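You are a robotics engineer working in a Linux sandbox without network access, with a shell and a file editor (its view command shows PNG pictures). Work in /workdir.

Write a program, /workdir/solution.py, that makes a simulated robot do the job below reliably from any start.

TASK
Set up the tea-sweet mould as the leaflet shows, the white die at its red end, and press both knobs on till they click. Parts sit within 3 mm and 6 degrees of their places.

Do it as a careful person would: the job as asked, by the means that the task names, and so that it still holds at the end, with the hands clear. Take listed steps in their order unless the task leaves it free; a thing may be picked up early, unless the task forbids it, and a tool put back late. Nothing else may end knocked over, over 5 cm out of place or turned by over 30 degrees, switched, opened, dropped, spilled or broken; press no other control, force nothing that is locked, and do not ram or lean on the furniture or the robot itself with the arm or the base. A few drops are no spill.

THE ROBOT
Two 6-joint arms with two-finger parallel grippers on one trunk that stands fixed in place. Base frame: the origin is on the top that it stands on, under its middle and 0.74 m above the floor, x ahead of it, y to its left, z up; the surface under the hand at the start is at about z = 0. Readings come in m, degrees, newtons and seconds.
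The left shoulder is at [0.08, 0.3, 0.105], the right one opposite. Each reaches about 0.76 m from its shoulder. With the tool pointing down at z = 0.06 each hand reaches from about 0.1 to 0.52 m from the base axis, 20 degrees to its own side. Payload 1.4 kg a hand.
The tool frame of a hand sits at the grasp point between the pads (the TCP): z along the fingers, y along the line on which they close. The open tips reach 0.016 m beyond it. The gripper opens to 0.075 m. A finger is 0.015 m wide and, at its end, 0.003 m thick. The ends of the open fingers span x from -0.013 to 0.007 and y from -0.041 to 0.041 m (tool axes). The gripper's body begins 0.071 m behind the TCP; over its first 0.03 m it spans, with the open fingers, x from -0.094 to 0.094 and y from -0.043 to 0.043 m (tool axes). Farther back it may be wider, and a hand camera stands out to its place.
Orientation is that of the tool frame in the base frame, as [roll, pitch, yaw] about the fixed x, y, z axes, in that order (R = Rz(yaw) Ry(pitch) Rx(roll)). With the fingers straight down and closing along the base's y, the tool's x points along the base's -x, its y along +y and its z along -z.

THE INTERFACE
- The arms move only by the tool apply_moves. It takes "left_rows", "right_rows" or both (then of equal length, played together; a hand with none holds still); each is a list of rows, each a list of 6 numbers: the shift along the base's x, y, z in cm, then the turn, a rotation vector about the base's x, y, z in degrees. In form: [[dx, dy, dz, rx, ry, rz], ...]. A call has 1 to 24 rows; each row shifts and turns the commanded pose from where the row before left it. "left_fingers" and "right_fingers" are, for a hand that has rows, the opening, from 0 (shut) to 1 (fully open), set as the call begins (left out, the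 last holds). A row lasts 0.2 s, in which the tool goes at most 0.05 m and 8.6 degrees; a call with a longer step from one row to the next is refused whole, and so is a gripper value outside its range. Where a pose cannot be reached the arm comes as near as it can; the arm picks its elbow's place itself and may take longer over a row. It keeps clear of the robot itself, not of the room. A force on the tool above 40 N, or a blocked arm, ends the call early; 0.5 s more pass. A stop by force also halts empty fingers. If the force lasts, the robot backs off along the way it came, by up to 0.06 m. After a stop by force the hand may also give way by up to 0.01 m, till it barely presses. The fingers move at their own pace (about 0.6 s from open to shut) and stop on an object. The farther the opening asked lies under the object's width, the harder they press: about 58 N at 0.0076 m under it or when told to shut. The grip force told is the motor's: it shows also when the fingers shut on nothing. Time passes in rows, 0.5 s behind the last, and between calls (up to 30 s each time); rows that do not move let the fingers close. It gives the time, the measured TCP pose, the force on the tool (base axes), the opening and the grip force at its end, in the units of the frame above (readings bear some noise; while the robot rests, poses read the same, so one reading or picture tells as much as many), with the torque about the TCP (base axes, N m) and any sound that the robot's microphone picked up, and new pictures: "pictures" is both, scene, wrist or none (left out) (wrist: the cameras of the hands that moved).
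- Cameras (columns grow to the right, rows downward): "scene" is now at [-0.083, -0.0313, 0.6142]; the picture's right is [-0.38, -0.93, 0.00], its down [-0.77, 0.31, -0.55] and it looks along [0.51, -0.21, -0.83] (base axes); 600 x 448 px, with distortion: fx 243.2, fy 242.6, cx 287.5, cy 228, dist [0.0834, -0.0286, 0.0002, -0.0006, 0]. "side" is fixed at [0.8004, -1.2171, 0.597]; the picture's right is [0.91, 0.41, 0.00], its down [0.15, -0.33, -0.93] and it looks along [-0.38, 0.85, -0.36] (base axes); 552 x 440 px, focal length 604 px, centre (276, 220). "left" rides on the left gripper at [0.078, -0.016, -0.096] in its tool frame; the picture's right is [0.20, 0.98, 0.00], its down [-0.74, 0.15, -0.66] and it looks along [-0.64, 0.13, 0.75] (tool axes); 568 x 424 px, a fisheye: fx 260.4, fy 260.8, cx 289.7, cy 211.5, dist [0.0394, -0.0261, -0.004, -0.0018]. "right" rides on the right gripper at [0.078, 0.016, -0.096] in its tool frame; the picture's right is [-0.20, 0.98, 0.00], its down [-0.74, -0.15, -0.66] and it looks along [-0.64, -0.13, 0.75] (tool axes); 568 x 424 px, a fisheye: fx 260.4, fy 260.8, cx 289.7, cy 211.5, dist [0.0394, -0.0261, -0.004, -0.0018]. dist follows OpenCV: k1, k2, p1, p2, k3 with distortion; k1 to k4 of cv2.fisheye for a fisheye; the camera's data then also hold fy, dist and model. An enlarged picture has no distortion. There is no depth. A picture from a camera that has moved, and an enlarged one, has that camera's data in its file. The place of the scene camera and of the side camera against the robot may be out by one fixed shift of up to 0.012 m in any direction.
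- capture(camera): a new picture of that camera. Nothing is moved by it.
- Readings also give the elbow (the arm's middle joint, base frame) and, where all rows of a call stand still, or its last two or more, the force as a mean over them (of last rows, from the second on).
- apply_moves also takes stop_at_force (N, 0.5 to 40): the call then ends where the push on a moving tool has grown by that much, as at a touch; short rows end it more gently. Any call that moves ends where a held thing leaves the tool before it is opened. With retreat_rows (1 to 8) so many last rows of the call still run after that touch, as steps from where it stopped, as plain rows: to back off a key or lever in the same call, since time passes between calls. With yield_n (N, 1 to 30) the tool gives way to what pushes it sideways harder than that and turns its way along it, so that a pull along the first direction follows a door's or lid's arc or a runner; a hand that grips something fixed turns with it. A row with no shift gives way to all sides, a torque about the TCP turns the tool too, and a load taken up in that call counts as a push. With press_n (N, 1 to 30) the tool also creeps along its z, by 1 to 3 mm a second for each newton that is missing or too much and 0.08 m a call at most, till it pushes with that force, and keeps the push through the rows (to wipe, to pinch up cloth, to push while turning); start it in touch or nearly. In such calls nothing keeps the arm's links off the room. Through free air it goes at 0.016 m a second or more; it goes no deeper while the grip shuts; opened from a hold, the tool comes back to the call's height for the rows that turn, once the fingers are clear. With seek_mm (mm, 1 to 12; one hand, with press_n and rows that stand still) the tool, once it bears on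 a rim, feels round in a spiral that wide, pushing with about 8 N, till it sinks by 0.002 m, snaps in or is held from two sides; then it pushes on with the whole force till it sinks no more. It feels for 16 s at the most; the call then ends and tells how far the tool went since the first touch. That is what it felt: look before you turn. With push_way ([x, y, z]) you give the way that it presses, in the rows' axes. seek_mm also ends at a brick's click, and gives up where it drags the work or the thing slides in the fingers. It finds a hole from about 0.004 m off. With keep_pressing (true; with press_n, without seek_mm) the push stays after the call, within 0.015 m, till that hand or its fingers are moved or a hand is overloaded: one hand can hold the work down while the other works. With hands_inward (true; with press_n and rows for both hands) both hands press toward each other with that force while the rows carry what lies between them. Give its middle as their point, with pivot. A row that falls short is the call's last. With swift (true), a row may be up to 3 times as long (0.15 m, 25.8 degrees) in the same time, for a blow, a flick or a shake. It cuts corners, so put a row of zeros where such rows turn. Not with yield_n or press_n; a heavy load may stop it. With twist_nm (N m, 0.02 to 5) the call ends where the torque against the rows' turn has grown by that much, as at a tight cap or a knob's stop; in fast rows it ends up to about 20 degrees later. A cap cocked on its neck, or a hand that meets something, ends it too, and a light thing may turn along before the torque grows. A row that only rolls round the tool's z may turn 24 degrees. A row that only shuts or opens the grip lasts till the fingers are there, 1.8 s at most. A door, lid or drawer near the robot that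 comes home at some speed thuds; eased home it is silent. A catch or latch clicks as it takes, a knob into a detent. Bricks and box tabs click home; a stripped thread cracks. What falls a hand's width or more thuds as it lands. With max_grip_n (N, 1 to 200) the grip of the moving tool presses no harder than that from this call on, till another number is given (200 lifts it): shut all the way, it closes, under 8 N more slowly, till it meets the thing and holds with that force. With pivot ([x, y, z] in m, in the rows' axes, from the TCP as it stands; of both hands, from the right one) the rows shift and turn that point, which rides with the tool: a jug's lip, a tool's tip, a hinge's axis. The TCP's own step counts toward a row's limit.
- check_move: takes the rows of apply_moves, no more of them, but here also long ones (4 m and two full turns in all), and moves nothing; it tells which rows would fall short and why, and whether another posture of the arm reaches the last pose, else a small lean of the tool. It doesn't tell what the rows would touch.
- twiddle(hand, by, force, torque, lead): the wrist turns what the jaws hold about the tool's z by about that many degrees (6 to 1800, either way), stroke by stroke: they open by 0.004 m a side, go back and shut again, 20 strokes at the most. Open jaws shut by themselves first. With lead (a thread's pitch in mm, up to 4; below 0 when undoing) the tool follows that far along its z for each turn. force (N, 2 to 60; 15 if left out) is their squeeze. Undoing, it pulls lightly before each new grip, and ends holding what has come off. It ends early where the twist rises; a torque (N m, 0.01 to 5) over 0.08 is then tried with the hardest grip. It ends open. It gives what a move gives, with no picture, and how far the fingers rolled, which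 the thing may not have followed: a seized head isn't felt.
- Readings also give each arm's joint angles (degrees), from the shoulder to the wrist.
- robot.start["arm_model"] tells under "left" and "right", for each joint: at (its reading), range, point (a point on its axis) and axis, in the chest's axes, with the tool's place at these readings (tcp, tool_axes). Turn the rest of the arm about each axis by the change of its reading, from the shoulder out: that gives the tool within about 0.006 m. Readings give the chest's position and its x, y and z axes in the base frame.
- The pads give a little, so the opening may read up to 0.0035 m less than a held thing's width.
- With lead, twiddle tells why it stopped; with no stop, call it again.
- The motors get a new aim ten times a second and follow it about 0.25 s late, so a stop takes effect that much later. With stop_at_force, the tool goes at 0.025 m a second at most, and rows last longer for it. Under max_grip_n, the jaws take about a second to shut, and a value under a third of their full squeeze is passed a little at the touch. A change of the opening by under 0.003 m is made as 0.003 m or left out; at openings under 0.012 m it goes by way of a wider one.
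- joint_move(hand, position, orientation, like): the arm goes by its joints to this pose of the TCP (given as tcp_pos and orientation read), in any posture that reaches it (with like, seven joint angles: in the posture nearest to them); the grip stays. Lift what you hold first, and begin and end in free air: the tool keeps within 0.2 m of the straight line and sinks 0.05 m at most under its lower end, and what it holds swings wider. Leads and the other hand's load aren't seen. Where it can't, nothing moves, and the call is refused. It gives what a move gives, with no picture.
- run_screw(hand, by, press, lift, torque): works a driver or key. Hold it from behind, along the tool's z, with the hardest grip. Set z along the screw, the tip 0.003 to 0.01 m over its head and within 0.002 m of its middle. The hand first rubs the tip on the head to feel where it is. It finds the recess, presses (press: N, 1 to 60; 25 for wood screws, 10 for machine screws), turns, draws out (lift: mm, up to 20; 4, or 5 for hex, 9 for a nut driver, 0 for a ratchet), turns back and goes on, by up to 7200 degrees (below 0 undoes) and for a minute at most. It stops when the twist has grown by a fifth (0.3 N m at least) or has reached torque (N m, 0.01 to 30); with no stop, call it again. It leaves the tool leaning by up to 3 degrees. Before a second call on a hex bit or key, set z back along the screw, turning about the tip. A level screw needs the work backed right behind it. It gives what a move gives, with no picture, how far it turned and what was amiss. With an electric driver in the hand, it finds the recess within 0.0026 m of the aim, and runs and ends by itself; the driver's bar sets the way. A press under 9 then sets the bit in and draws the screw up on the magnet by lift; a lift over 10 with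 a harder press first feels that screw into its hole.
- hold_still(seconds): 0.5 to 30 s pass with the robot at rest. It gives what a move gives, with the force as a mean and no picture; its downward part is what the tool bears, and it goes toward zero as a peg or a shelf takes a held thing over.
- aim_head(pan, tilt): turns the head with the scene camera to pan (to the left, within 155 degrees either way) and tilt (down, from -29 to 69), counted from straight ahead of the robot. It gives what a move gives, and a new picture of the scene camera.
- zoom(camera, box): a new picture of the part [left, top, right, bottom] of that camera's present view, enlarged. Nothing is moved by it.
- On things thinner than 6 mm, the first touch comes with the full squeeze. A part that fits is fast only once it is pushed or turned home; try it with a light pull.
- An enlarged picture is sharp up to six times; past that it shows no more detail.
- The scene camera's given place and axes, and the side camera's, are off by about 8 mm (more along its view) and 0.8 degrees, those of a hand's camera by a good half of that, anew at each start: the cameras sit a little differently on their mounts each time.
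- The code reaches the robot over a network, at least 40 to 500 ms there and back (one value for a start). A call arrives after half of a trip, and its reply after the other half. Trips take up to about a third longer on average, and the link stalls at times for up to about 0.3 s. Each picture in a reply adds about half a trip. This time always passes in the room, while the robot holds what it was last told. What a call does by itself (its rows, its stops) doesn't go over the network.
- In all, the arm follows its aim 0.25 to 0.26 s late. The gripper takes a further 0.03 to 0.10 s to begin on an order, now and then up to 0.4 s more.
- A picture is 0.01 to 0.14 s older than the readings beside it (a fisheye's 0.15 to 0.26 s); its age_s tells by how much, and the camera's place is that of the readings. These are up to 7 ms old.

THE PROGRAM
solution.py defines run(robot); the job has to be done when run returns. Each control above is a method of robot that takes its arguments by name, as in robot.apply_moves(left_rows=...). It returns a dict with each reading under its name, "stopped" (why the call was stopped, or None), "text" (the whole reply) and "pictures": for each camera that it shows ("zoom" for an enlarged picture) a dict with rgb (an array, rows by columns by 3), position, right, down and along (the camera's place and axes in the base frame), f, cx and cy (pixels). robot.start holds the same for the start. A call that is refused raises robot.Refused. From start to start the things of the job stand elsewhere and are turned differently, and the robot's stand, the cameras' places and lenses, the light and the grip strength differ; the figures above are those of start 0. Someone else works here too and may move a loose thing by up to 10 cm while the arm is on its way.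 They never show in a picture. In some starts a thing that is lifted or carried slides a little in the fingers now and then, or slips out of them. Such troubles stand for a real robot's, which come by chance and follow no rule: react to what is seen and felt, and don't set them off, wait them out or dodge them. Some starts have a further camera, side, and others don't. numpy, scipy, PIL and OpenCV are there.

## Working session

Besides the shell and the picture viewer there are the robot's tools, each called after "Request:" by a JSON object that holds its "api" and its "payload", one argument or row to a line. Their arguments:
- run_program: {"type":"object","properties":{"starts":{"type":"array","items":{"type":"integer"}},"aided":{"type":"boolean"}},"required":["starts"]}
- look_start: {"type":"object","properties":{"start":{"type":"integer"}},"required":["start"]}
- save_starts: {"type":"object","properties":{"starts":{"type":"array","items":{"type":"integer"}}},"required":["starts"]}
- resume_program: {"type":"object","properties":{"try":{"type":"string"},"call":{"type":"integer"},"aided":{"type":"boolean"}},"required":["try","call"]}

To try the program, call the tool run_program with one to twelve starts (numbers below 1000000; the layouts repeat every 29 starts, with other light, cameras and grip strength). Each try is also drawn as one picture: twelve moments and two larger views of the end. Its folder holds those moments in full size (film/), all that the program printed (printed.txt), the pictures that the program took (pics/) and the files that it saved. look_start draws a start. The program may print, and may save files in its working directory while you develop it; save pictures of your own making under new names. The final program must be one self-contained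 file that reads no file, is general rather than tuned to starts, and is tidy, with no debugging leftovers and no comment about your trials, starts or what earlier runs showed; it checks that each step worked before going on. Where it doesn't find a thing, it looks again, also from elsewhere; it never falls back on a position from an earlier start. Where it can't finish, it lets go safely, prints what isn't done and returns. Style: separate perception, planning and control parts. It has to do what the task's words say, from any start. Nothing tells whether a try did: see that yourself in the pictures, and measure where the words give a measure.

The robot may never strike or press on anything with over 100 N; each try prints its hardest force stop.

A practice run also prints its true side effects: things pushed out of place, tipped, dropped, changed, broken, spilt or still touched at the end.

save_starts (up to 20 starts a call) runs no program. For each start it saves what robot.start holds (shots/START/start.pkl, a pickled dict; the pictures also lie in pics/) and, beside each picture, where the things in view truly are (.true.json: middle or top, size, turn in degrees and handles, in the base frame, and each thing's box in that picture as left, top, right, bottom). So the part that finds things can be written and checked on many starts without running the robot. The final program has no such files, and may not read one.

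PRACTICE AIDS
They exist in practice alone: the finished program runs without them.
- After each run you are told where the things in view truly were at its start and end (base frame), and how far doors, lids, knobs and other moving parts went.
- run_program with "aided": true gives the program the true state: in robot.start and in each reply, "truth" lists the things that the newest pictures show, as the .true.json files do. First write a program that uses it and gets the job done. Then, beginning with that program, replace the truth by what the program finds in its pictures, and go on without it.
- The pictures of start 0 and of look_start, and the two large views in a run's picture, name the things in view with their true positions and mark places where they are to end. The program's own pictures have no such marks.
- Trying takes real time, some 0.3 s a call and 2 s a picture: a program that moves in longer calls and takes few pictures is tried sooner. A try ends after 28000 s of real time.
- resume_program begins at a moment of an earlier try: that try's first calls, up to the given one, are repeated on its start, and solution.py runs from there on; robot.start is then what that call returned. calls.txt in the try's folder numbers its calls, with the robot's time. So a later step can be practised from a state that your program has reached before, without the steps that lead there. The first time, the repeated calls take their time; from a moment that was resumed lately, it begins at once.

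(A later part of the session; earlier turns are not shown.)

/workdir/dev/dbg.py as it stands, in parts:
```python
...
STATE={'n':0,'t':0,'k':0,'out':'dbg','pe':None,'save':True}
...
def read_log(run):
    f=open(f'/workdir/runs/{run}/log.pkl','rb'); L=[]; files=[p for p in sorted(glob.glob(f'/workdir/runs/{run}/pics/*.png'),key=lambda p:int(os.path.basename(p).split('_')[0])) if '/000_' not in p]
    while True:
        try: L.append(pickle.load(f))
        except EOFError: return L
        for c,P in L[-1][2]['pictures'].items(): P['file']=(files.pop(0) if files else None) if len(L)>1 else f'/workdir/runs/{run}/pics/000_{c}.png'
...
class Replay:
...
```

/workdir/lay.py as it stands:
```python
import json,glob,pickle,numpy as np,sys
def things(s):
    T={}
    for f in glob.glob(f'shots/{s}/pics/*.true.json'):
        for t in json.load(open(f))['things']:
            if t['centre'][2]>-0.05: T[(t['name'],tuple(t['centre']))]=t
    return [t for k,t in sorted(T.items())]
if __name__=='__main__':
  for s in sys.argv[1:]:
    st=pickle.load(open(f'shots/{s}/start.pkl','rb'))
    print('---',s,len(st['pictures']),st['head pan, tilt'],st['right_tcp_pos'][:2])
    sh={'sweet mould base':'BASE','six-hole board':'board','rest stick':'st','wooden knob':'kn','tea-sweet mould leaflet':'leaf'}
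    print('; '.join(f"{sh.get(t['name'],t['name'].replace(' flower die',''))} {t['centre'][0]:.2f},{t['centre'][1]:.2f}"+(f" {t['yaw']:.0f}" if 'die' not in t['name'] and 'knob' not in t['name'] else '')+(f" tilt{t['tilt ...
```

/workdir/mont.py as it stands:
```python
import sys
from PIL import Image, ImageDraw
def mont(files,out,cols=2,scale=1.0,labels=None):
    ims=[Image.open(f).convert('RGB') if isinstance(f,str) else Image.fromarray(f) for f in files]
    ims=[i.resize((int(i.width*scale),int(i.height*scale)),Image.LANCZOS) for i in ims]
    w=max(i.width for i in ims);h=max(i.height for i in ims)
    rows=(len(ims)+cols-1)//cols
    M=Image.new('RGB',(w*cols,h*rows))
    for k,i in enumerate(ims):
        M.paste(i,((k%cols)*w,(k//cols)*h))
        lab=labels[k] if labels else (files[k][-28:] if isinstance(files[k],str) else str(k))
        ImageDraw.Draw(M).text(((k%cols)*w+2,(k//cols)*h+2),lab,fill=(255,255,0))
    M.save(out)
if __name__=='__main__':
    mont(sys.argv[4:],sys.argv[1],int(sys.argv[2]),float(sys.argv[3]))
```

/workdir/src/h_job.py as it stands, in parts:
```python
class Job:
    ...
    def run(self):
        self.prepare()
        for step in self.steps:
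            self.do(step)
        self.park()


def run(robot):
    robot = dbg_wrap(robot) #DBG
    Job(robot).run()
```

```bash
cd /workdir; sed -n 1,400p runs/011_start0/printed.txt | cut -c1-190 | grep -v -E "calibration|settle" | tail -130; ls runs/011_start0 runs/011_start0/dbg
```

```text
[159 315s] aim: [-0.91 -1.07 13.74  0.07  0.49 -0.36]
[163 325s] inspect green die: (112, 140) [ 0.12 -0.08 -0.06 -0.08 -0.09  0.04] (211, 221) [ 0.22 -0.26  0.02  0.05  0.04 -0.01]
[163 325s] aim: [ 0.84  0.62 14.32  0.1  -0.21  0.13]
[167 335s] inspect green die: (114, 137) [-0.07 -0.01  0.12 -0.11 -0.06  0.03] (205, 218) [-0.18 -0.04 -0.15 -0.01 -0.   -0.02]
[167 335s] aim: [ 0.02 -0.11 15.34  0.13 -0.07 -0.26]
[168 341s] pushed: [ 2.63  0.2   1.92 -0.04 -0.78  0.07] [1.4, -2.7, 2.0]
[173 346s] check green die: (118, 180) (200, 211) [-0.09  0.04 -1.6   0.31 -1.37 -0.18] [0.73]
[173 346s] plan pink die: right 2.26 [64.62 39.06 71.71 47.18 91.39  6.79] tilt 20.0 [-3.42  0.   12.93] None
[180 365s] look pink die: 0.87 [268.82 138.36  26.98] [3.28 4.12 0.8 ] 1.0
[180 365s] plan pink die: right 1.86 [64.72 40.55 69.   48.72 93.55 12.8 ] tilt 20.0 [-3.42  0.   12.93] None
[186 383s] grip: 26.6 57.6 [-0.52 -2.21 -0.57]
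[189 388s] inspect pink die: (80, 141) [-3.13 -0.86  2.98  0.38  0.18  0.03] (232, 235) [-2.02  1.13  0.5  -0.05  0.17  0.15]
[189 388s] aim: [ 4.45 -1.77 31.44 -0.72 -0.47 -0.27]
[194 399s] inspect pink die: (78, 136) [-0.57 -0.11  2.36  0.05 -1.19  0.01] (204, 207) [-0.46 -0.21  0.27  0.04 -0.01  0.08]
[194 399s] aim: [ 2.06 -0.5  12.66  0.14 -1.15 -0.08]
[198 409s] inspect pink die: (80, 143) [ 0.3  -0.14 -0.91  0.16  0.36 -0.02] (213, 215) [-0.12  0.18  0.16  0.02  0.03  0.01]
[198 409s] aim: [-0.88  0.1  14.79 -0.19  0.45  0.09]
[202 419s] inspect pink die: (71, 142) [-0.78 -0.05  1.13  0.18  0.65 -0.04] (206, 213) [-0.29 -0.55 -0.21  0.02 -0.14  0.13]
[202 419s] aim: [ 1.62  0.85 13.43 -0.17  0.55  0.18]
[206 428s] inspect pink die: (82, 145) [-0.93 -0.14  1.06  0.08  0.99  0.01] (205, 211) [ 0.25  0.41  0.2  -0.04  0.1  -0.1 ]
[206 428s] aim: [ 0.29 -0.15 13.49 -0.27  1.05 -0.02]
[207 434s] pushed: [ 0.25  0.62  2.24  0.16 -0.56  0.17] [0.0, 0.0, 4.2]
[212 440s] check pink die: (85, 180) (217, 229) [ 5.39 -1.05 -2.28  6.56 -5.22  0.  ] [0.9]
[212 440s] plan blue die: left 3.36 [ 16.71   5.66 121.34  25.08  90.08   0.99] tilt 30.0 [-5.    0.   12.86] None
[216 451s] track blue die: 0.65 9.11
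[217 451s] look blue die: 0.68 [396.58 197.9   20.85] [ 7.02  1.6  -5.62] -0.0
no hand can take the blue die
[226 458s] survey blue die: [(0.85, 390.0, 196.0, 26.0, 1), (0.4, 3.0, -2.0, 27.0, 1), (0.34, -18.0, -37.0, 21.0, 0)]
[226 458s] survey:
[226 458s] plan blue die: left 3.36 [ 16.76   5.84 121.17  25.05  90.15   0.95] tilt 30.0 [-5.    0.   12.86] None
[228 464s] track blue die: 0.66 8.31
[229 464s] look blue die: 0.69 [396.47 197.6   20.92] [ 6.06  1.63 -5.49] -0.0
no hand can take the blue die
[238 471s] survey blue die: [(0.82, 391.0, 196.0, 26.0, 1), (0.44, 3.0, -2.0, 27.0, 1), (0.35, -18.0, -37.0, 21.0, 0)]
[238 471s] survey:
[238 471s] plan blue die: left 3.36 [ 17.19   5.92 121.07  25.12  91.85   3.88] tilt 30.0 [-5.    0.   12.86] None
[240 477s] track blue die: 0.66 8.3
[241 477s] look blue die: 0.68 [396.63 197.93  20.98] [ 5.93  1.85 -5.44] -0.0
no hand can take the blue die
[250 484s] survey blue die: [(0.81, 391.0, 196.0, 26.0, 1), (0.44, 3.0, -2.0, 27.0, 1), (0.32, -18.0, -37.0, 21.0, 0)]
[250 484s] survey:
[250 484s] plan blue die: left 3.36 [ 16.98   5.92 121.07  25.09  91.12   2.63] tilt 30.0 [-5.    0.   12.86] None
[252 490s] track blue die: 0.65 8.13
[253 490s] look blue die: 0.67 [396.46 197.78  20.85] [ 5.67  1.69 -5.56] -0.0
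no hand can take the blue die
[262 497s] survey blue die: [(0.85, 390.0, 196.0, 26.0, 1), (0.42, 3.0, -2.0, 27.0, 1), (0.38, -19.0, -36.0, 21.0, 0)]
[262 497s] survey:
[262 497s] plan black die: right 3.81 [61.63 51.72 52.05 44.11 91.1   4.18] tilt 30.0 [-5.    0.   12.86] None
[267 511s] look black die: 0.73 [334.1  204.49  27.06] [4.92 6.5  0.72] 1.0
[267 511s] plan black die: right 3.54 [61.09 54.7  46.44 46.72 88.68 -0.01] tilt 30.0 [-5.    0.   12.86] None
[272 527s] grip: 26.6 57.9 [-0.46  0.53  2.4 ]
[276 534s] inspect black die: (108, 134) [ 0.8   0.23 -5.1  -0.09 -1.17  0.03] (114, 123) [-2.06 -1.91  0.5   0.22  0.12 -0.17]
[276 534s] aim: [-5.3  -3.32 36.2  -0.23 -0.74  0.11]
[281 545s] inspect black die: (76, 109) [-2.43 -0.58  2.79  0.18 -1.18 -0.04] (89, 93) [-0.08  0.01  0.22 -0.03 -0.07 -0.06]
[281 545s] aim: [ 4.33 -0.87 13.03 -0.32 -1.21  0.03]
[285 555s] inspect black die: (85, 113) [-0.4  -0.24  0.64  0.12 -0.55 -0.03] (84, 93) [ 0.3   0.12  0.04 -0.04  0.02 -0.05]
[285 555s] aim: [ 1.39 -0.11 13.66 -0.13 -0.56  0.29]
[289 565s] inspect black die: (68, 108) [-1.81 -0.38  1.58  0.1   0.65  0.04] (93, 99) [-0.57 -0.7  -0.15 -0.03 -0.03  0.12]
[289 565s] aim: [ 2.52 -1.65 14.89 -0.41  0.47  0.02]
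[293 574s] inspect black die: (77, 112) [-0.12 -0.09  0.   -0.02  0.39  0.04] (85, 92) [ 0.17  0.2   0.02 -0.04  0.03  0.01]
[293 574s] aim: [ 0.23  0.2  14.57  0.05  0.44  0.21]
[294 580s] pushed: [-0.01 -0.35  6.74 -0.64 -0.46 -0.51] [-3.6, 0.6, 9.2]
[295 597s] stopped: None ['the right tool went since the first touch: [0.0004, 0.0005, 0.0005]']
[295 597s] sought: [ 0.39 -1.18  7.1  -2.72 -3.52  0.55] [0.2, 1.6, 11.5]
[300 603s] check black die: (36, 106) (105, 121) [ 0.18  0.49 -1.32  3.58 -0.54  0.01] [0.52]
[300 603s] plan board: right 1.12 [ 28.81  18.63 105.73  48.64  80.56 -59.48] tilt 10.0 [-1.74  0.   11.97] None
[303 608s] track board: 0.71 3.18
[304 608s] look board: 0.68 [ 361.46 -141.16    9.73] [-1.13  3.08 -0.15] 1.0
[304 608s] plan board: right 0.65 [ 29.37  18.69 105.69  48.49  80.65 -58.93] tilt 10.0 [-1.74  0.   11.97] None
[310 626s] grip: 0.0 44.7 [ 4.82 -8.93 14.31]
the fingers missed the board
[320 635s] survey board: [(0.76, 424.0, -99.0, 10.0, 1), (0.38, 258.0, -399.0, 10.0, 1)]
[320 635s] survey:
[320 635s] plan board: right 1.12 [ 30.13  34.7   81.8   57.13  80.23 -63.47] tilt 10.0 [-1.74  0.   11.97] None
[323 644s] track board: 0.6 4.13
[324 644s] look board: 0.6 [423.38 -95.19  10.19] [-1.06  4.08  0.25] 1.0
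[324 644s] plan board: right 0.62 [ 30.7   34.86  81.49  57.11  80.33 -62.83] tilt 10.0 [-1.74  0.   11.97] None
[330 662s] grip: 54.0 58.0 [ -0.8  -10.91  -4.27]
[333 665s] inspect board: (210, 327) [ 0.1  -0.06  0.73  0.25 -0.67  0.35] (45, 46) [ 0.93 -1.4   0.67 -0.61  0.46  0.51]
[333 665s] aim: [ 3.5  57.68 28.94  2.1   1.19 -1.58]
[338 678s] inspect board: (207, 324) [ 0.23  0.09  0.19  0.2  -1.1   0.72] (28, 28) [ 0.03  2.17  1.02  0.23 -0.05  0.1 ]
[338 678s] aim: [-8.71 18.9  21.53  4.46  0.82 -5.37]
[343 689s] inspect board: (207, 323) [ 0.09  0.06  0.11  0.29 -0.36  0.13] (26, 26) [ 0.18  1.68  0.75  0.18 -0.24  0.5 ]
[343 689s] aim: [-8.71 17.13 23.53  3.34  1.23 -5.43]
[348 700s] inspect board: (198, 317) [-0.03  0.05 -0.03  0.26 -0.09 -0.03] (0, 0) [-0.  0. -0.  0.  0.  0.]
[348 700s] aim: [-5.91  5.73 25.91  0.8   1.48 -1.  ]
[353 712s] inspect board: (196, 317) [-0.01  0.01  0.07  0.23  0.    0.01] (0, 0) [-0.  0. -0.  0.  0.  0.]
[353 712s] aim: [-6.34  6.85 26.01  1.38  1.56 -0.96]
[357 728s] pushed: [-4.65  4.78  8.86 -0.04  0.6  -0.69] [0.1, 1.1, 13.8]
[358 740s] stopped: None ['the right tool went since the first touch: [0.0101, -0.0023, -0.0007]']
[358 740s] sought: [-6.47 -5.32  8.04 -1.98  1.83 -0.3 ] [2.6, 1.8, 10.8]
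[363 745s] check board: (189, 534) (90, 98) [-0.61  1.09  0.64  3.93 -0.38  2.88] [0.35]
[363 745s] plan knob: right 1.74 [-32.34  -3.35 129.25  43.3   94.38  31.2 ] tilt 10.0 [-1.74  0.    9.47] None
[367 754s] track knob: 0.66 1.58
[368 754s] look knob: 0.71 [ 264.46 -422.8    19.22] [-0.74 -1.96 -0.61] 1.0
[368 754s] plan knob: right 1.28 [-32.63  -3.2  129.28  42.78  93.75  27.12] tilt 10.0 [-1.74  0.    9.47] None
[374 772s] grip: 24.3 57.9 [-5.61 -4.91 -3.15]
[378 779s] inspect knob: (113, 137) [-1.62 -0.05  2.63  0.14 -0.16 -0.02] (30, 41) [ 1.53 -0.59 -0.07  0.54  0.22 -0.88]
[378 779s] aim: [-4.04 13.33 15.63  2.44  1.4  -0.67]
[383 790s] inspect knob: (108, 137) [ 0.5  -0.14 -0.29 -0.19 -1.42  0.03] (28, 41) [ 1.38  1.63 -0.08  0.15 -0.07 -0.15]
[383 790s] aim: [-7.11 16.07  0.6   3.72 -0.11  0.47]
[388 802s] inspect knob: (113, 137) [-0.04  0.06  0.19 -0.11 -0.31  0.01] (28, 43) [ 0.75  0.44  0.1   0.07  0.   -0.15]
[388 802s] aim: [-7.02 16.87  0.42  4.64  1.    0.78]
[393 813s] inspect knob: (119, 137) [ 0.27 -0.07 -0.3  -0.15 -0.55  0.02] (24, 33) [ 1.01  0.12  0.23  0.02 -0.01 -0.07]
[393 813s] aim: [-7.36 17.12  0.35  5.14  0.95  0.85]
[398 824s] inspect knob: (122, 137) [-0.16  0.02  0.11  0.07  0.48 -0.03] (32, 46) [ 0.42 -0.06  0.36 -0.    0.03 -0.04]
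[398 824s] aim: [-9.36 16.96  0.14  4.97  2.35  0.69]
[402 841s] pushed: [-10.1   20.14 -11.5    5.92   1.32   0.87] [-3.9, 3.3, 3.6]
[403 845s] stopped: None []
[403 845s] pressed: [ -2.08  33.13 -38.03   7.63  -1.94   1.44] [-6.1, 3.2, 22.2]
[408 850s] check knob: (5, 81) (11, 26) [ 0.36 -1.3   0.48 -0.28  0.16  0.02] [0.01]
[408 850s] plan knob: right 1.56 [-42.2    5.56 120.31  42.01  88.49  -3.68] tilt 10.0 [-1.74  0.    9.47] None
[412 860s] track knob: 0.0 0.45
the knob is not where it was
[421 865s] survey knob: [(0.52, 307.0, -98.0, 20.0, 1), (0.52, 222.0, -382.0, 20.0, 1), (0.44, 392.0, -156.0, 13.0, 1), (0.43, 727.0, -566.0, 20.0, 0)]
[421 865s] survey:
Traceback (most recent call last):
  File "solution.py", line 1492, in run
    Job(robot).run()
    ~~~~~~~~~~~~~~^^
  File "solution.py", line 1486, in run
    self.do(step)
    ~~~~~~~^^^^^^
  File "solution.py", line 1469, in do
    part = min((part for part in self.world.loose(step.kind) if part.T is not None), key=lambda part: gap(part.T, goal))
ValueError: min() iterable argument is empty
runs/011_start0:
calls.txt
dbg
film
film.png
log.pkl
pics
printed.txt
solution.py

runs/011_start0/dbg:
004_fixtures.jpg
006_calibration.jpg
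008_calibration.jpg
010_calibration.jpg
012_calibration.jpg
015_calibration.jpg
017_calibration.jpg
020_register.jpg
027_survey.jpg
030_calibration.jpg
032_calibration.jpg
034_calibration.jpg
036_calibration.jpg
038_calibration.jpg
040_calibration.jpg
046_look_stick.jpg
055_inspect_stick.jpg
060_inspect_stick.jpg
064_inspect_stick.jpg
070_check_stick.jpg
075_look_stick.jpg
085_inspect_stick.jpg
090_inspect_stick.jpg
096_check_stick.jpg
101_look_white_die.jpg
109_inspect_white_die.jpg
114_inspect_white_die.jpg
120_check_white_die.jpg
124_look_yellow_die.jpg
132_inspect_yellow_die.jpg
137_inspect_yellow_die.jpg
143_check_yellow_die.jpg
147_look_green_die.jpg
155_inspect_green_die.jpg
159_inspect_green_die.jpg
163_inspect_green_die.jpg
167_inspect_green_die.jpg
173_check_green_die.jpg
180_look_pink_die.jpg
189_inspect_pink_die.jpg
194_inspect_pink_die.jpg
198_inspect_pink_die.jpg
202_inspect_pink_die.jpg
206_inspect_pink_die.jpg
212_check_pink_die.jpg
217_look_blue_die.jpg
226_survey.jpg
229_look_blue_die.jpg
238_survey.jpg
241_look_blue_die.jpg
250_survey.jpg
253_look_blue_die.jpg
262_survey.jpg
267_look_black_die.jpg
276_inspect_black_die.jpg
281_inspect_black_die.jpg
285_inspect_black_die.jpg
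289_inspect_black_die.jpg
293_inspect_black_die.jpg
300_check_black_die.jpg
304_look_board.jpg
320_survey.jpg
324_look_board.jpg
333_inspect_board.jpg
338_inspect_board.jpg
343_inspect_board.jpg
348_inspect_board.jpg
353_inspect_board.jpg
363_check_board.jpg
368_look_knob.jpg
378_inspect_knob.jpg
383_inspect_knob.jpg
388_inspect_knob.jpg
393_inspect_knob.jpg
398_inspect_knob.jpg
408_check_knob.jpg
421_survey.jpg
```

```bash
cd /workdir; d=runs/011_start0/dbg; python mont.py v/a.png 1 1.3 $d/167_inspect_green_die.jpg $d/206_inspect_pink_die.jpg $d/293_inspect_black_die.jpg
```

```text
(no output)
```

View /workdir/v/a.png

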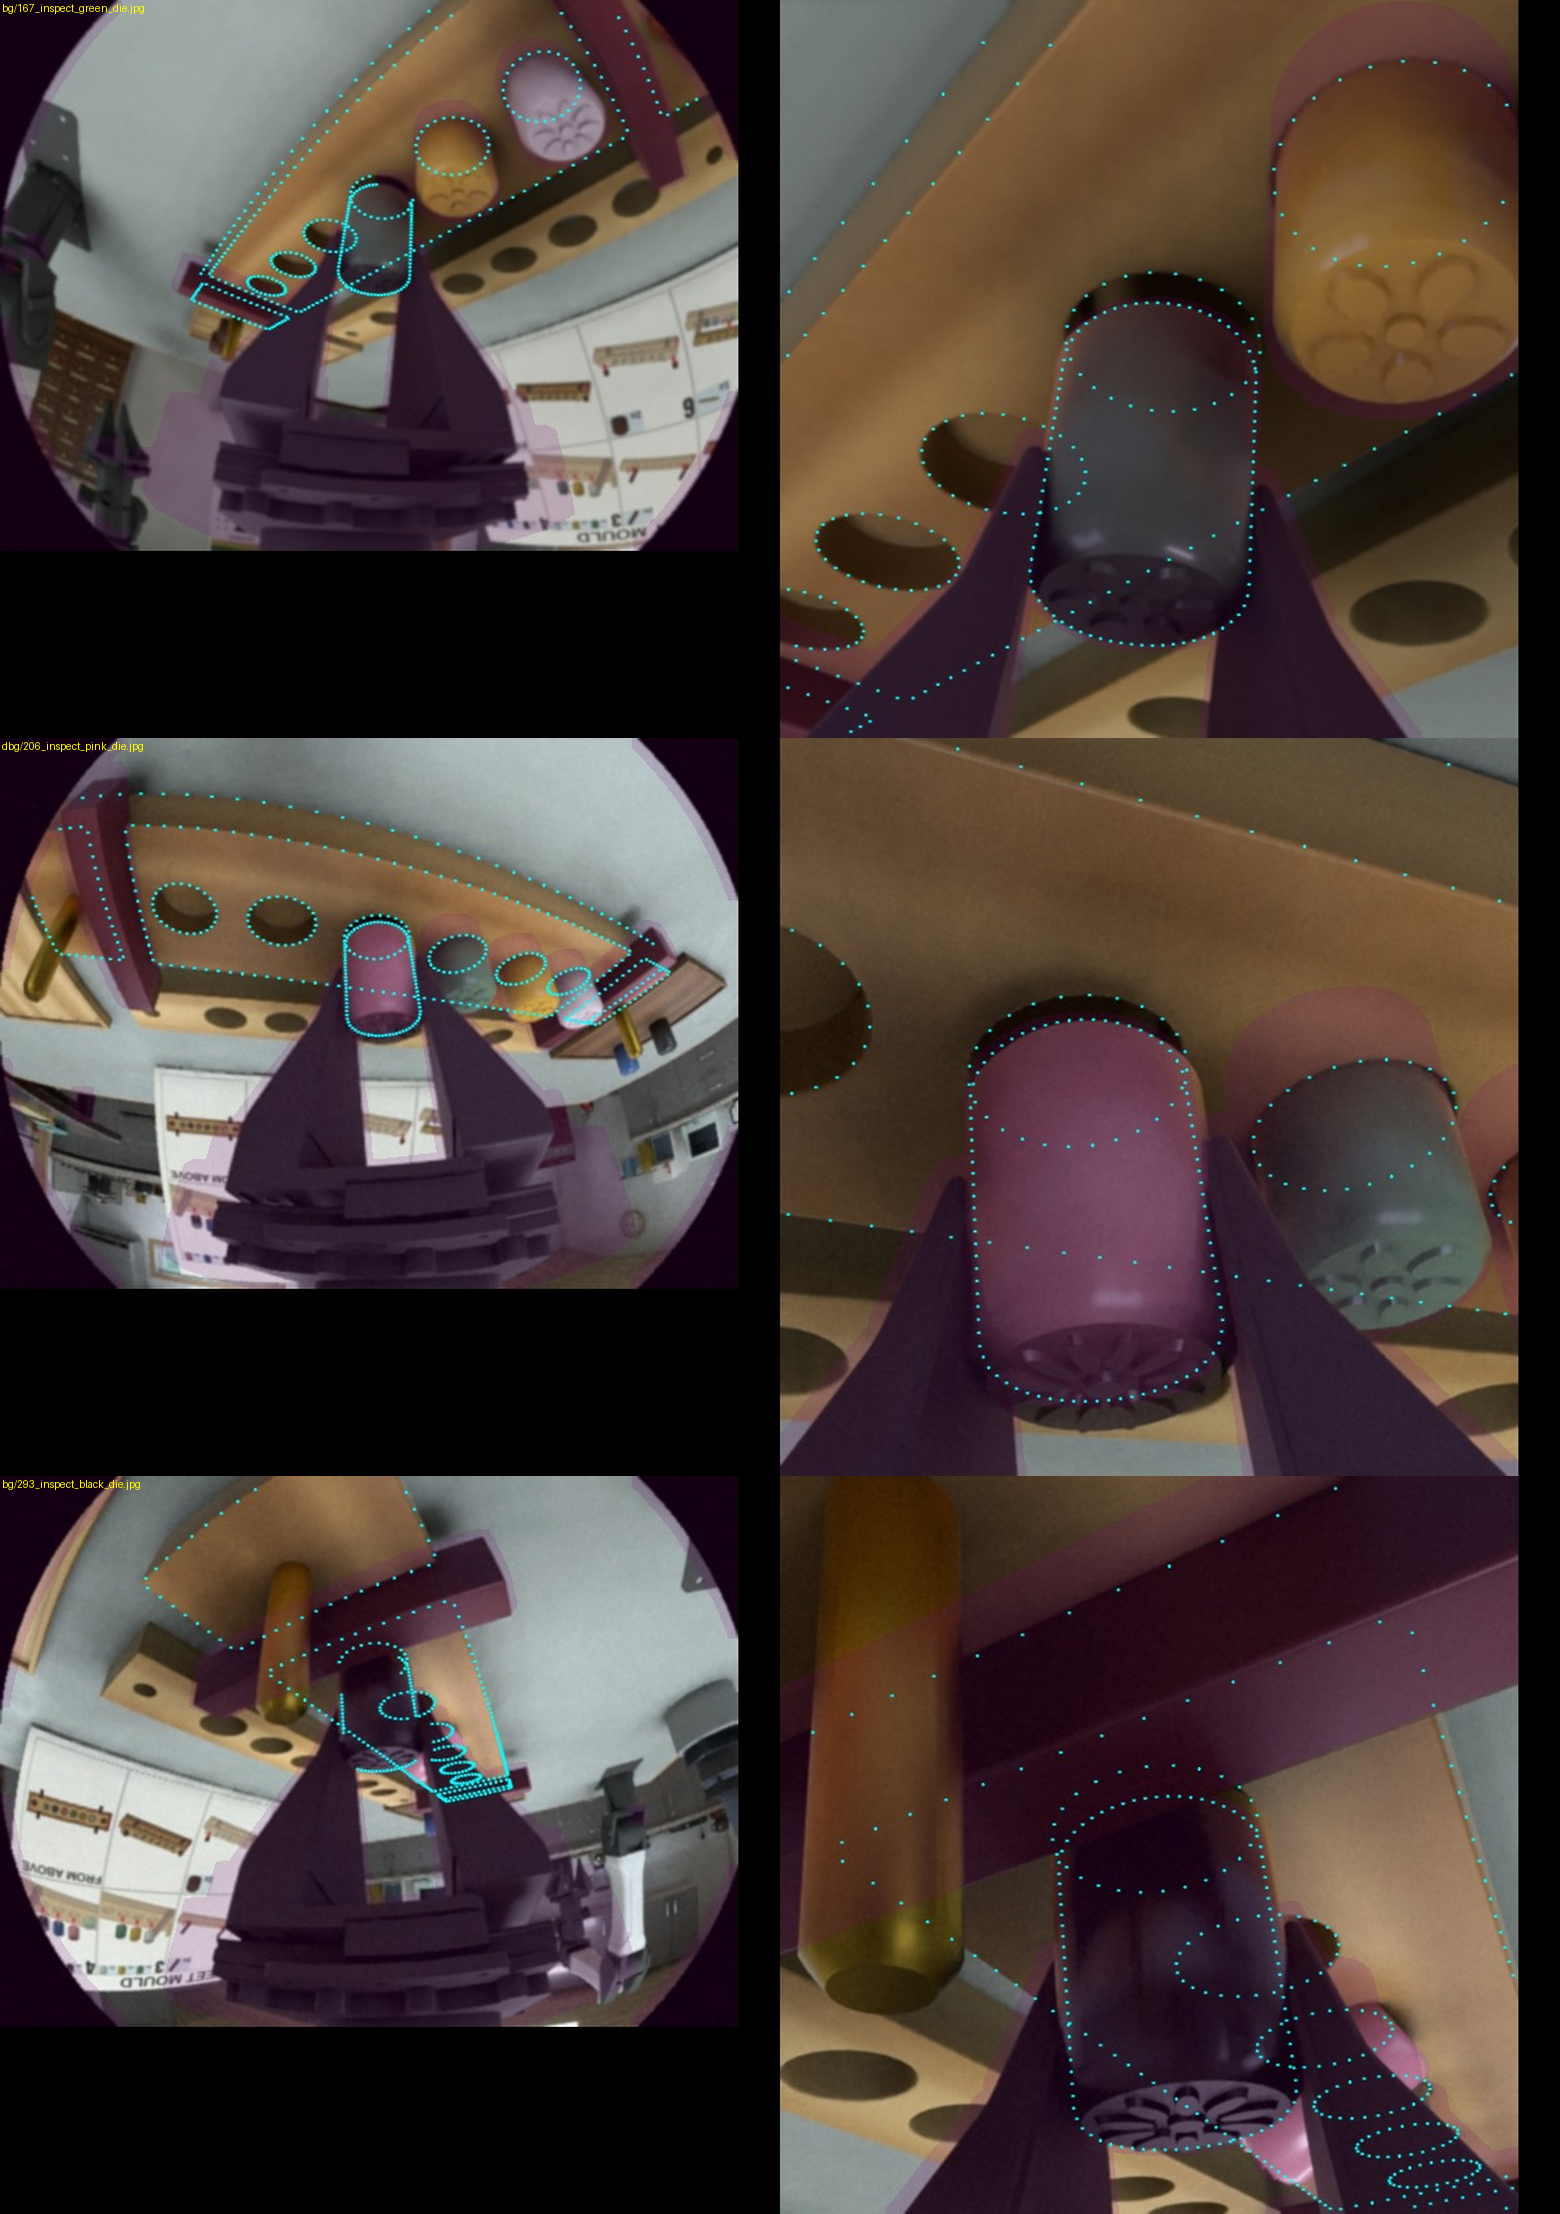

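```bash
cd /workdir; grep -E "settle|grip|plan board|pushed" runs/011_start0/printed.txt | cut -c1-150 | awk -F'[][ ]' '$2>=260 && $2<=380' | head -60; python - <<'E'
exec(open('/workdir/dev/env.py').read())
L=read_log('011_start0')
for i in list(range(305,311))+list(range(325,343)):
    n,k,r=L[i]
    if n=='apply_moves': print(i,len(k['right_rows']),np.array(k['right_rows']).sum(0),r['right_tcp_pos'],r['right_contact_force'],r['stopped'])
print(L[310][2]['text'])
E
```

```text
[270 521s] settle: [-1.15  0.2  -4.42] [ 0.14  0.34  0.26 -0.25  0.2   0.29]
[271 525s] settle: [-0.56  0.63  2.39] [ 0.06 -0.08 -0.35  0.28 -0.05  0.05]
[272 527s] grip: 26.6 57.9 [-0.46  0.53  2.4 ]
[278 540s] settle: [-0.46 -0.66 -0.57] [-0.17 -0.1   0.18 -0.08  0.05  0.12]
[279 545s] settle: [0.35 0.67 0.11] [ 0.29 -0.05  0.01 -0.19  0.14  0.27]
[282 550s] settle: [-0.77 -0.08 -0.61] [-0.15 -0.13  0.24 -0.02 -0.16 -0.21]
[283 555s] settle: [ 0.13  0.3  -0.5 ] [ 0.03  0.17  0.02 -0.04 -0.07 -0.26]
[286 560s] settle: [0.71 0.6  0.71] [ 0.23 -0.17 -0.03 -0.16  0.1   0.12]
[287 565s] settle: [0.81 0.52 0.91] [ 0.11 -0.14 -0.08 -0.07 -0.04 -0.11]
[290 570s] settle: [-0.22 -0.6   0.03] [-0.22  0.1  -0.07  0.13 -0.02  0.17]
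[291 574s] settle: [0.09 0.07 0.03] [ 0.    0.17 -0.12  0.13 -0.04 -0.27]
[294 580s] pushed: [-0.01 -0.35  6.74 -0.64 -0.46 -0.51] [-3.6, 0.6, 9.2]
[300 603s] plan board: right 1.12 [ 28.81  18.63 105.73  48.64  80.56 -59.48] tilt 10.0 [-1.74  0.   11.97] None
[304 608s] plan board: right 0.65 [ 29.37  18.69 105.69  48.49  80.65 -58.93] tilt 10.0 [-1.74  0.   11.97] None
[308 619s] settle: [-12.31 -12.58  14.11] [ 1.15 -2.27  0.    4.26  4.26  3.16]
[309 624s] settle: [ -0.82 -12.1   12.65] [ 0.26 -1.63 -0.55  2.57  4.15  1.57]
[310 626s] grip: 0.0 44.7 [ 4.82 -8.93 14.31]
[320 635s] plan board: right 1.12 [ 30.13  34.7   81.8   57.13  80.23 -63.47] tilt 10.0 [-1.74  0.   11.97] None
[324 644s] plan board: right 0.62 [ 30.7   34.86  81.49  57.11  80.33 -62.83] tilt 10.0 [-1.74  0.   11.97] None
[328 655s] settle: [ -8.19 -13.64  -3.71] [-0.14  0.01  1.09  1.68  2.37  1.51]
[329 660s] settle: [ -8.37 -13.16  -3.47] [-0.02  0.2   0.76  2.    2.51  1.61]
[330 662s] grip: 54.0 58.0 [ -0.8  -10.91  -4.27]
[335 673s] settle: [-30.43  -2.15 -18.25] [ 0.81  2.35  2.72  2.5  -4.48  1.4 ]
[336 678s] settle: [-18.    -7.18 -12.49] [-0.23  0.75  2.53  0.91 -1.36  4.27]
[340 684s] settle: [-16.16  -7.54 -11.22] [-0.28  0.49  2.45  0.66 -0.91  4.78]
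[341 689s] settle: [-16.64  -7.36 -10.75] [-0.1   0.21  2.59  0.6  -0.83  4.68]
[345 696s] settle: [  0.6   -4.86 -10.07] [-0.04  0.2   2.28 -2.18  1.63  1.44]
[346 700s] settle: [-6.07 -5.4  -9.3 ] [ 0.11  0.26  2.09 -0.58  0.51  1.1 ]
[350 707s] settle: [-6.56 -5.73 -9.21] [-0.12  0.36  1.97 -0.3   0.12  0.82]
[351 712s] settle: [-7.14 -5.74 -9.09] [-0.04  0.38  1.94 -0.15  0.12  0.89]
[355 718s] settle: [-8.37 -6.61 -9.11] [-0.11  0.31  2.04  0.08  0.    0.9 ]
[356 723s] settle: [-8.45 -5.63 -8.83] [ 0.09  0.27  2.    0.03 -0.    0.82]
[357 728s] pushed: [-4.65  4.78  8.86 -0.04  0.6  -0.69] [0.1, 1.1, 13.8]
[372 766s] settle: [-5.92 -4.85 -1.43] [-4.15 -2.97  3.26 -3.22 -4.19 -3.62]
[373 770s] settle: [-4.72 -3.84 -3.18] [-1.97 -1.9   2.57 -2.62 -1.14 -1.51]
[374 772s] grip: 24.3 57.9 [-5.61 -4.91 -3.15]
[380 786s] settle: [-15.57   3.53 -16.34] [ 1.    0.27  3.41 -2.33 -2.4   1.89]
305 3 [-0.11  0.32 -1.51  0.01 -0.04  0.01] [0.3594, -0.1454, 0.0619] [1.1, -1.2, 1.9] None
306 8 [ 0.02  0.01 -4.8  -0.    0.    0.  ] [0.3527, -0.1504, 0.036] [-1.3, 0.8, 15.6] None
307 6 [ 0.   0.  -0.2 -0.   0.   0. ] [0.3525, -0.1506, 0.0355] [-5.1, 1.7, 14.9] None
308 20 [ 0. -0.  0. -0.  0.  0.] [0.3562, -0.1504, 0.0347] [-5.8, -0.2, 15.6] None
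309 20 [ 0.46  0.05 -0.91  0.94  0.5   0.67] [0.3678, -0.1501, 0.0335] [-4.3, 0.1, 18.9] None
310 4 [0. 0. 0. 0. 0. 0.] [0.3735, -0.147, 0.0354] [-3.1, -1.4, 18.1] None
325 3 [-0.15  0.4  -1.48 -0.01 -0.06 -0.06] [0.4253, -0.1035, 0.0488] [1.1, 0.2, 2.0] None
326 8 [-0.12 -0.07 -4.79  0.    0.    0.  ] [0.4224, -0.1054, 0.018] [2.7, 1.7, 10.2] None
327 4 [-0.01 -0.   -0.2   0.   -0.   -0.  ] [0.4226, -0.106, 0.0174] [0.7, 1.9, 10.6] None
328 20 [-0. -0. -0. -0.  0.  0.] [0.4226, -0.1059, 0.0172] [-3.5, -1.0, 8.1] None
329 20 [ 0.32  0.27  0.34  0.38 -0.67  0.1 ] [0.4224, -0.1054, 0.0174] [-6.5, -2.7, 6.3] None
330 4 [0. 0. 0. 0. 0. 0.] [0.43, -0.1032, 0.0168] [0.9, -0.3, 6.9] None
331 15 [-21.85  -5.07   9.62  -2.34   1.09 -10.47] [0.2093, -0.1478, 0.0916] [2.9, 2.1, -1.1] None
334 10 [ 5.72 -0.83 -1.42 -0.32  0.2   0.87] [0.237, -0.1579, 0.0779] [-9.2, -0.1, -2.0] None
335 20 [ 0. -0. -0. -0.  0.  0.] [0.2374, -0.1582, 0.0783] [-5.8, 0.6, -1.4] None
336 20 [ 0.64 -0.6   0.91 -0.73 -3.01 -0.64] [0.25, -0.1633, 0.0844] [-2.9, 1.1, -2.5] None
339 6 [ 0.14  0.08  0.33 -0.85 -0.42  0.95] [0.2518, -0.1628, 0.0856] [-4.7, -1.2, -4.4] None
340 20 [ 0. -0.  0. -0.  0.  0.] [0.2537, -0.1635, 0.0868] [-2.6, 1.4, -1.7] None
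341 20 [-0.05  0.08  0.04  0.05 -0.07  0.2 ] [0.2532, -0.1633, 0.0873] [-3.0, 0.0, -1.9] None
t: 625.6
left_tcp_pos: [0.1735, 0.5403, 0.1547]
left_orientation: [179.4, -1.0, -109.2]
left_contact_force: [-0.2, -1.2, 0.0]
left_mean force: [-0.44, -0.75, -0.32]
left_torque: [0.03, -0.02, 0.03]
left_gripper_width: 0.0498
left_gripper_force: 0.1
left_joint angles: [-65.3, 9.5, 0.0, 87.7, 83.9, 90.5, 5.5]
left_elbow: [0.0871, 0.358, 0.3651]
right_tcp_pos: [0.3735, -0.147, 0.0354]
right_orientation: [-176.3, 9.3, -92.1]
right_contact_force: [-3.1, -1.4, 18.1]
right_mean force: [-3.9, -1.83, 18.12]
right_torque: [-0.17, 0.05, -0.02]
right_gripper_width: 0.0
right_gripper_force: 44.7
right_joint angles: [29.2, 17.1, 0.0, 104.7, 50.2, 84.0, -57.9]
right_elbow: [0.145, -0.252, 0.357]
right joints allow a turn about the tool's z of: [180.0, -60.0]
chest position: [0.0, -0.0, 0.105]
chest axes: [[1.0, 0.0, 0.0002], [0.0, 1.0, -0.0001], [-0.0002, 0.0001, 1.0]]
head pan, tilt: [-15.1, 58.0]
```

```bash
cd /workdir; ls runs/011_start0/film; d=runs/011_start0/dbg; python mont.py v/a.png 1 0.95 $d/324_look_board.jpg $d/333_inspect_board.jpg; python lay.py 0; python - <<'E'
from lay import things
for t in things(0): print(t['name'],t['centre'],t.get('size'),t['yaw'])
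E
```

```text
00_0s.png
01_28s.png
02_62s.png
03_102s.png
04_161s.png
05_230s.png
06_364s.png
07_471s.png
08_597s.png
09_673s.png
10_792s.png
11_867s.png
--- 0 4 [-22.1, 56.4] [0.2442, -0.4914]
black 0.34,0.20; blue 0.40,0.20; green 0.47,0.05; pink 0.28,0.14; st 0.34,-0.45 2; st 0.52,-0.45 -50; board 0.37,-0.14 -90; BASE 0.27,-0.15 -94; white 0.34,0.13; kn 0.27,-0.42; kn 0.28,-0.48; yellow 0.28,0.20
black flower die [0.338, 0.198, 0.027] [0.028, 0.028, 0.039] -91.0
blue flower die [0.4, 0.197, 0.027] [0.028, 0.028, 0.039] -91.0
die tray [0.337, 0.166, 0.006] [0.15, 0.2, 0.011] -91.0
fittings tray [0.329, -0.449, 0.006] [0.16, 0.2, 0.011] -88.0
green flower die [0.467, 0.05, 0.02] [0.028, 0.028, 0.039] -44.0
pink flower die [0.275, 0.135, 0.027] [0.028, 0.028, 0.039] -91.0
rest stick [0.339, -0.449, 0.018] [0.016, 0.12, 0.022] 2.0
rest stick [0.519, -0.445, 0.011] [0.016, 0.12, 0.022] -50.0
six-hole board [0.37, -0.143, 0.01] [0.356, 0.054, 0.02] -90.0
sweet mould base [0.27, -0.15, 0.038] [0.38, 0.08, 0.076] -94.0
white flower die [0.337, 0.134, 0.027] [0.028, 0.028, 0.039] -91.0
wooden knob [0.273, -0.42, 0.02] [0.026, 0.026, 0.026] -88.0
wooden knob [0.275, -0.484, 0.02] [0.026, 0.026, 0.026] -88.0
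yellow flower die [0.276, 0.199, 0.027] [0.028, 0.028, 0.039] -91.0
```

View /workdir/v/a.png

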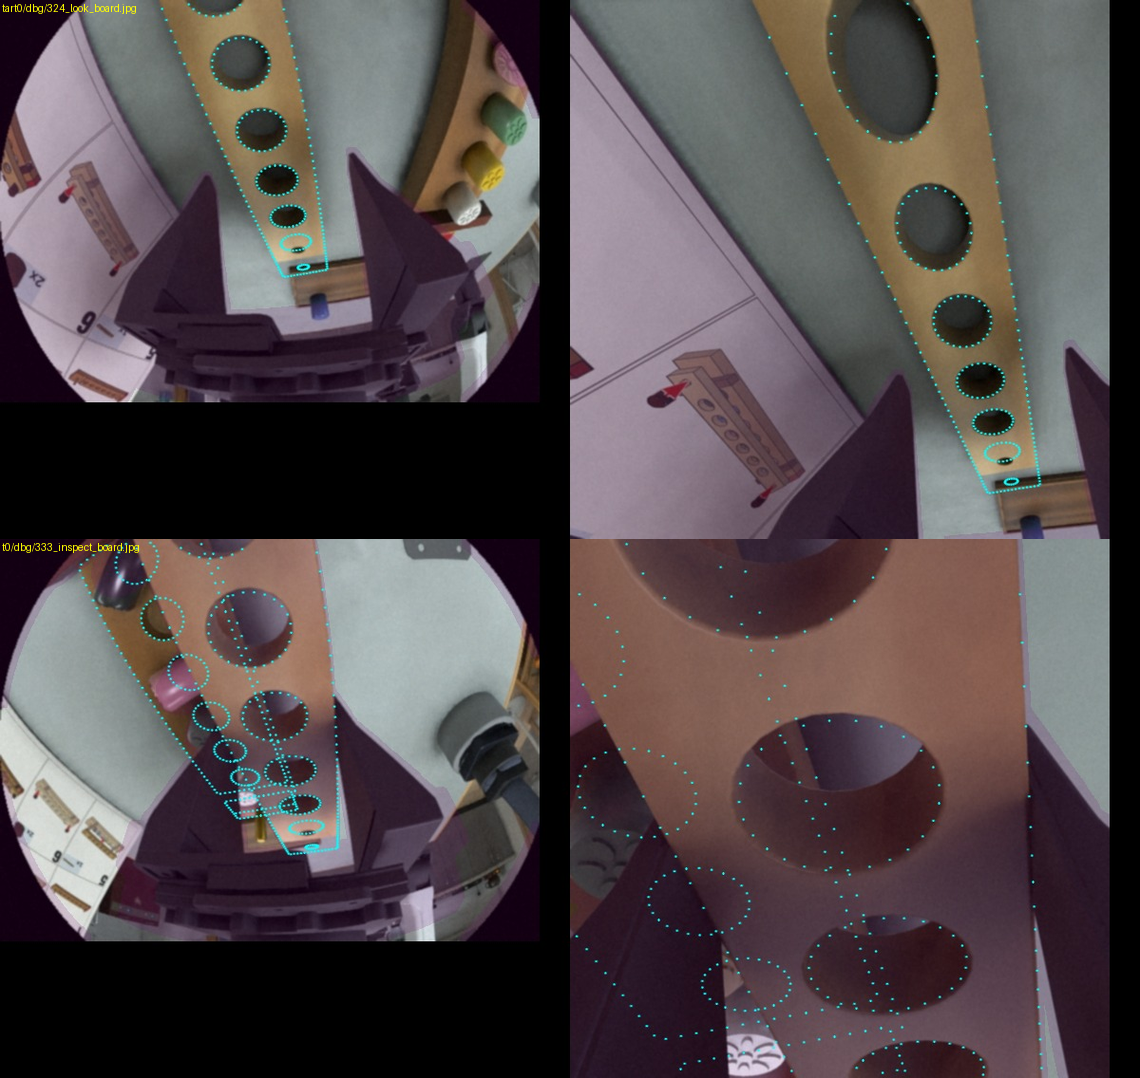

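```bash
cd /workdir; python - <<'E'
exec(open('/workdir/dev/env.py').read())
L=read_log('011_start0')
fs=[]
for i in (109,132,293,378,368,147):
    P=L[i][2]['pictures']['zoom']; im=cv2.imread(P['file'])[...,::-1].astype(np.float32); im=(255*(im/255)**0.6).astype(np.uint8); fs.append(im); print(i,im.shape,P['f'])
mont(fs,'v/a.png',3,0.8)
E
```

```text
109 (568, 568, 3) 747.8
132 (568, 568, 3) 762.4
293 (568, 568, 3) 761.3
378 (568, 568, 3) 668.0
368 (568, 568, 3) 1424.1
147 (568, 568, 3) 1370.8
```

View /workdir/v/a.png

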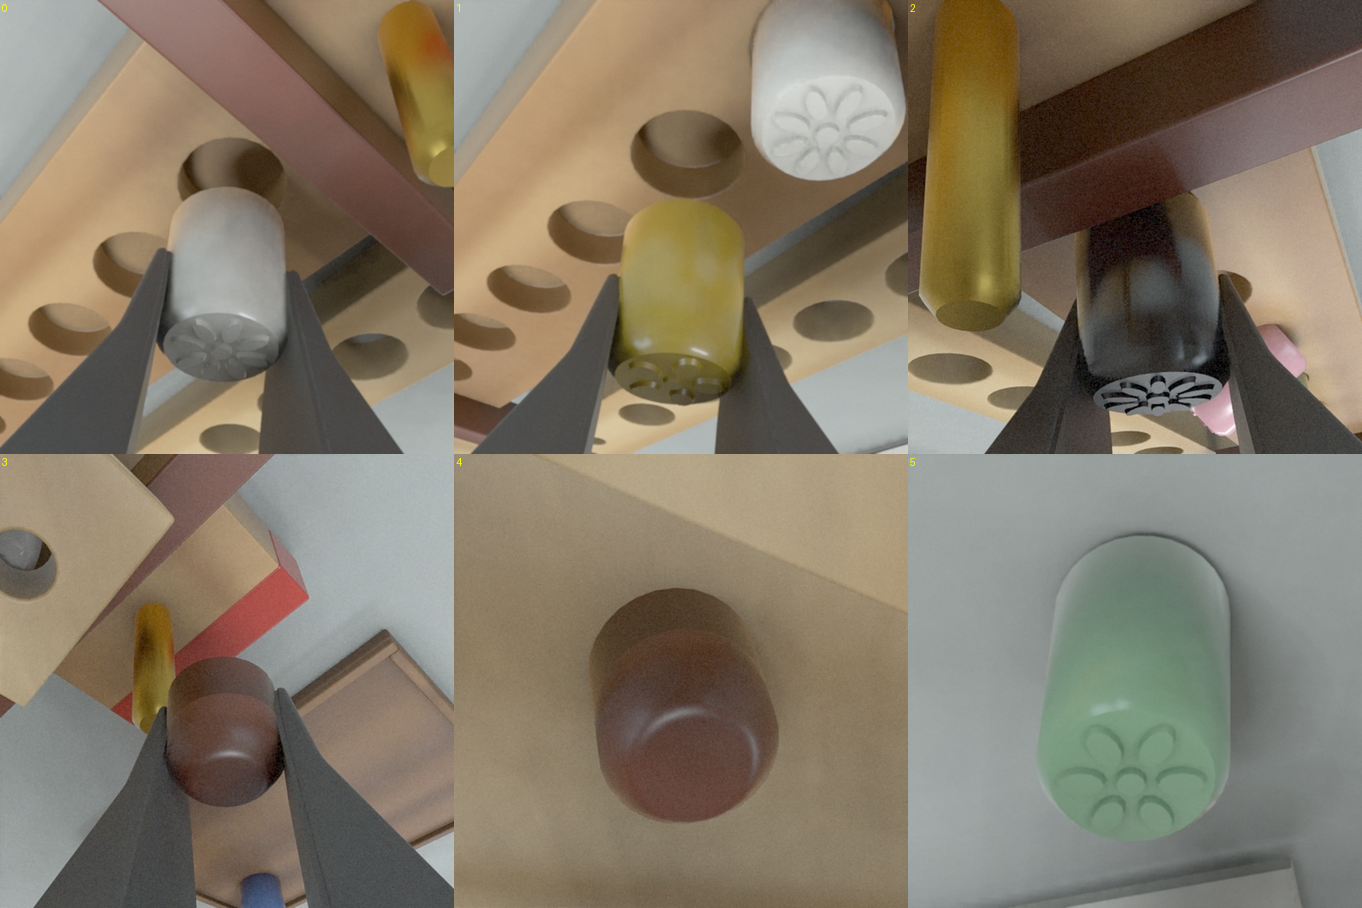

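```bash
cd /workdir; cat > dev/w1.py <<'E'
exec(open('/workdir/dev/env.py').read())
KEEP=[]
def dbg(tag,views,items,*a,**k):
    if views and tag.split()[0] in('look','inspect','check'):
        KEEP.append((STATE['n'],tag,[(dict(v.__dict__,_odds=None,_shares={},image=None,blind=None,hidden=None),) for v in views],[(getattr(s,'name',''),T) for s,T in items]))
try: run(Replay('011_start0'))
except BaseException as e: print('end',repr(e))
pickle.dump(KEEP,open('dev/keep011.pkl','wb')); print([(k[0],k[1]) for k in KEEP])
E
time python dev/w1.py
```

```text
no hand can take the blue die
no hand can take the blue die
no hand can take the blue die
no hand can take the blue die
the fingers missed the board
the knob is not where it was
end ValueError('min() iterable argument is empty')
[(46, 'look stick'), (55, 'inspect stick'), (60, 'inspect stick'), (64, 'inspect stick'), (70, 'check stick'), (75, 'look stick'), (85, 'inspect stick'), (90, 'inspect stick'), (96, 'check stick'), (101, 'look white die'), (109, 'inspect white die'), (114, 'inspect white die'), (120, 'check white die'), (124, 'look yellow die'), (132, 'inspect yellow die'), (137, 'inspect yellow die'), (143, 'check yellow die'), (147, 'look green die'), (155, 'inspect green die'), (159, 'inspect green die'), (163, 'inspect green die'), (167, 'inspect green die'), (173, 'check green die'), (180, 'look pink die'), (189, 'inspect pink die'), (194, 'inspect pink die'), (198, 'inspect pink die'), (202, 'inspect pink die'), (206, 'inspect pink die'), (212, 'check pink die'), (217, 'look blue die'), (229, 'look blue die'), (241, 'look blue die'), (253, 'look blue die'), (267, 'look black die'), (276, 'inspect black die'), (281, 'inspect black die'), (285, 'inspect black die'), (289, 'inspect black die'), (293, 'inspect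 black die'), (300, 'check black die'), (304, 'look board'), (324, 'look board'), (333, 'inspect board'), (338, 'inspect board'), (343, 'inspect board'), (348, 'inspect board'), (353, 'inspect board'), (363, 'check board'), (368, 'look knob'), (378, 'inspect knob'), (383, 'inspect knob'), (388, 'inspect knob'), (393, 'inspect knob'), (398, 'inspect knob'), (408, 'check knob')]
real	0m30.839s
user	0m30.842s
sys	0m0.544s
```

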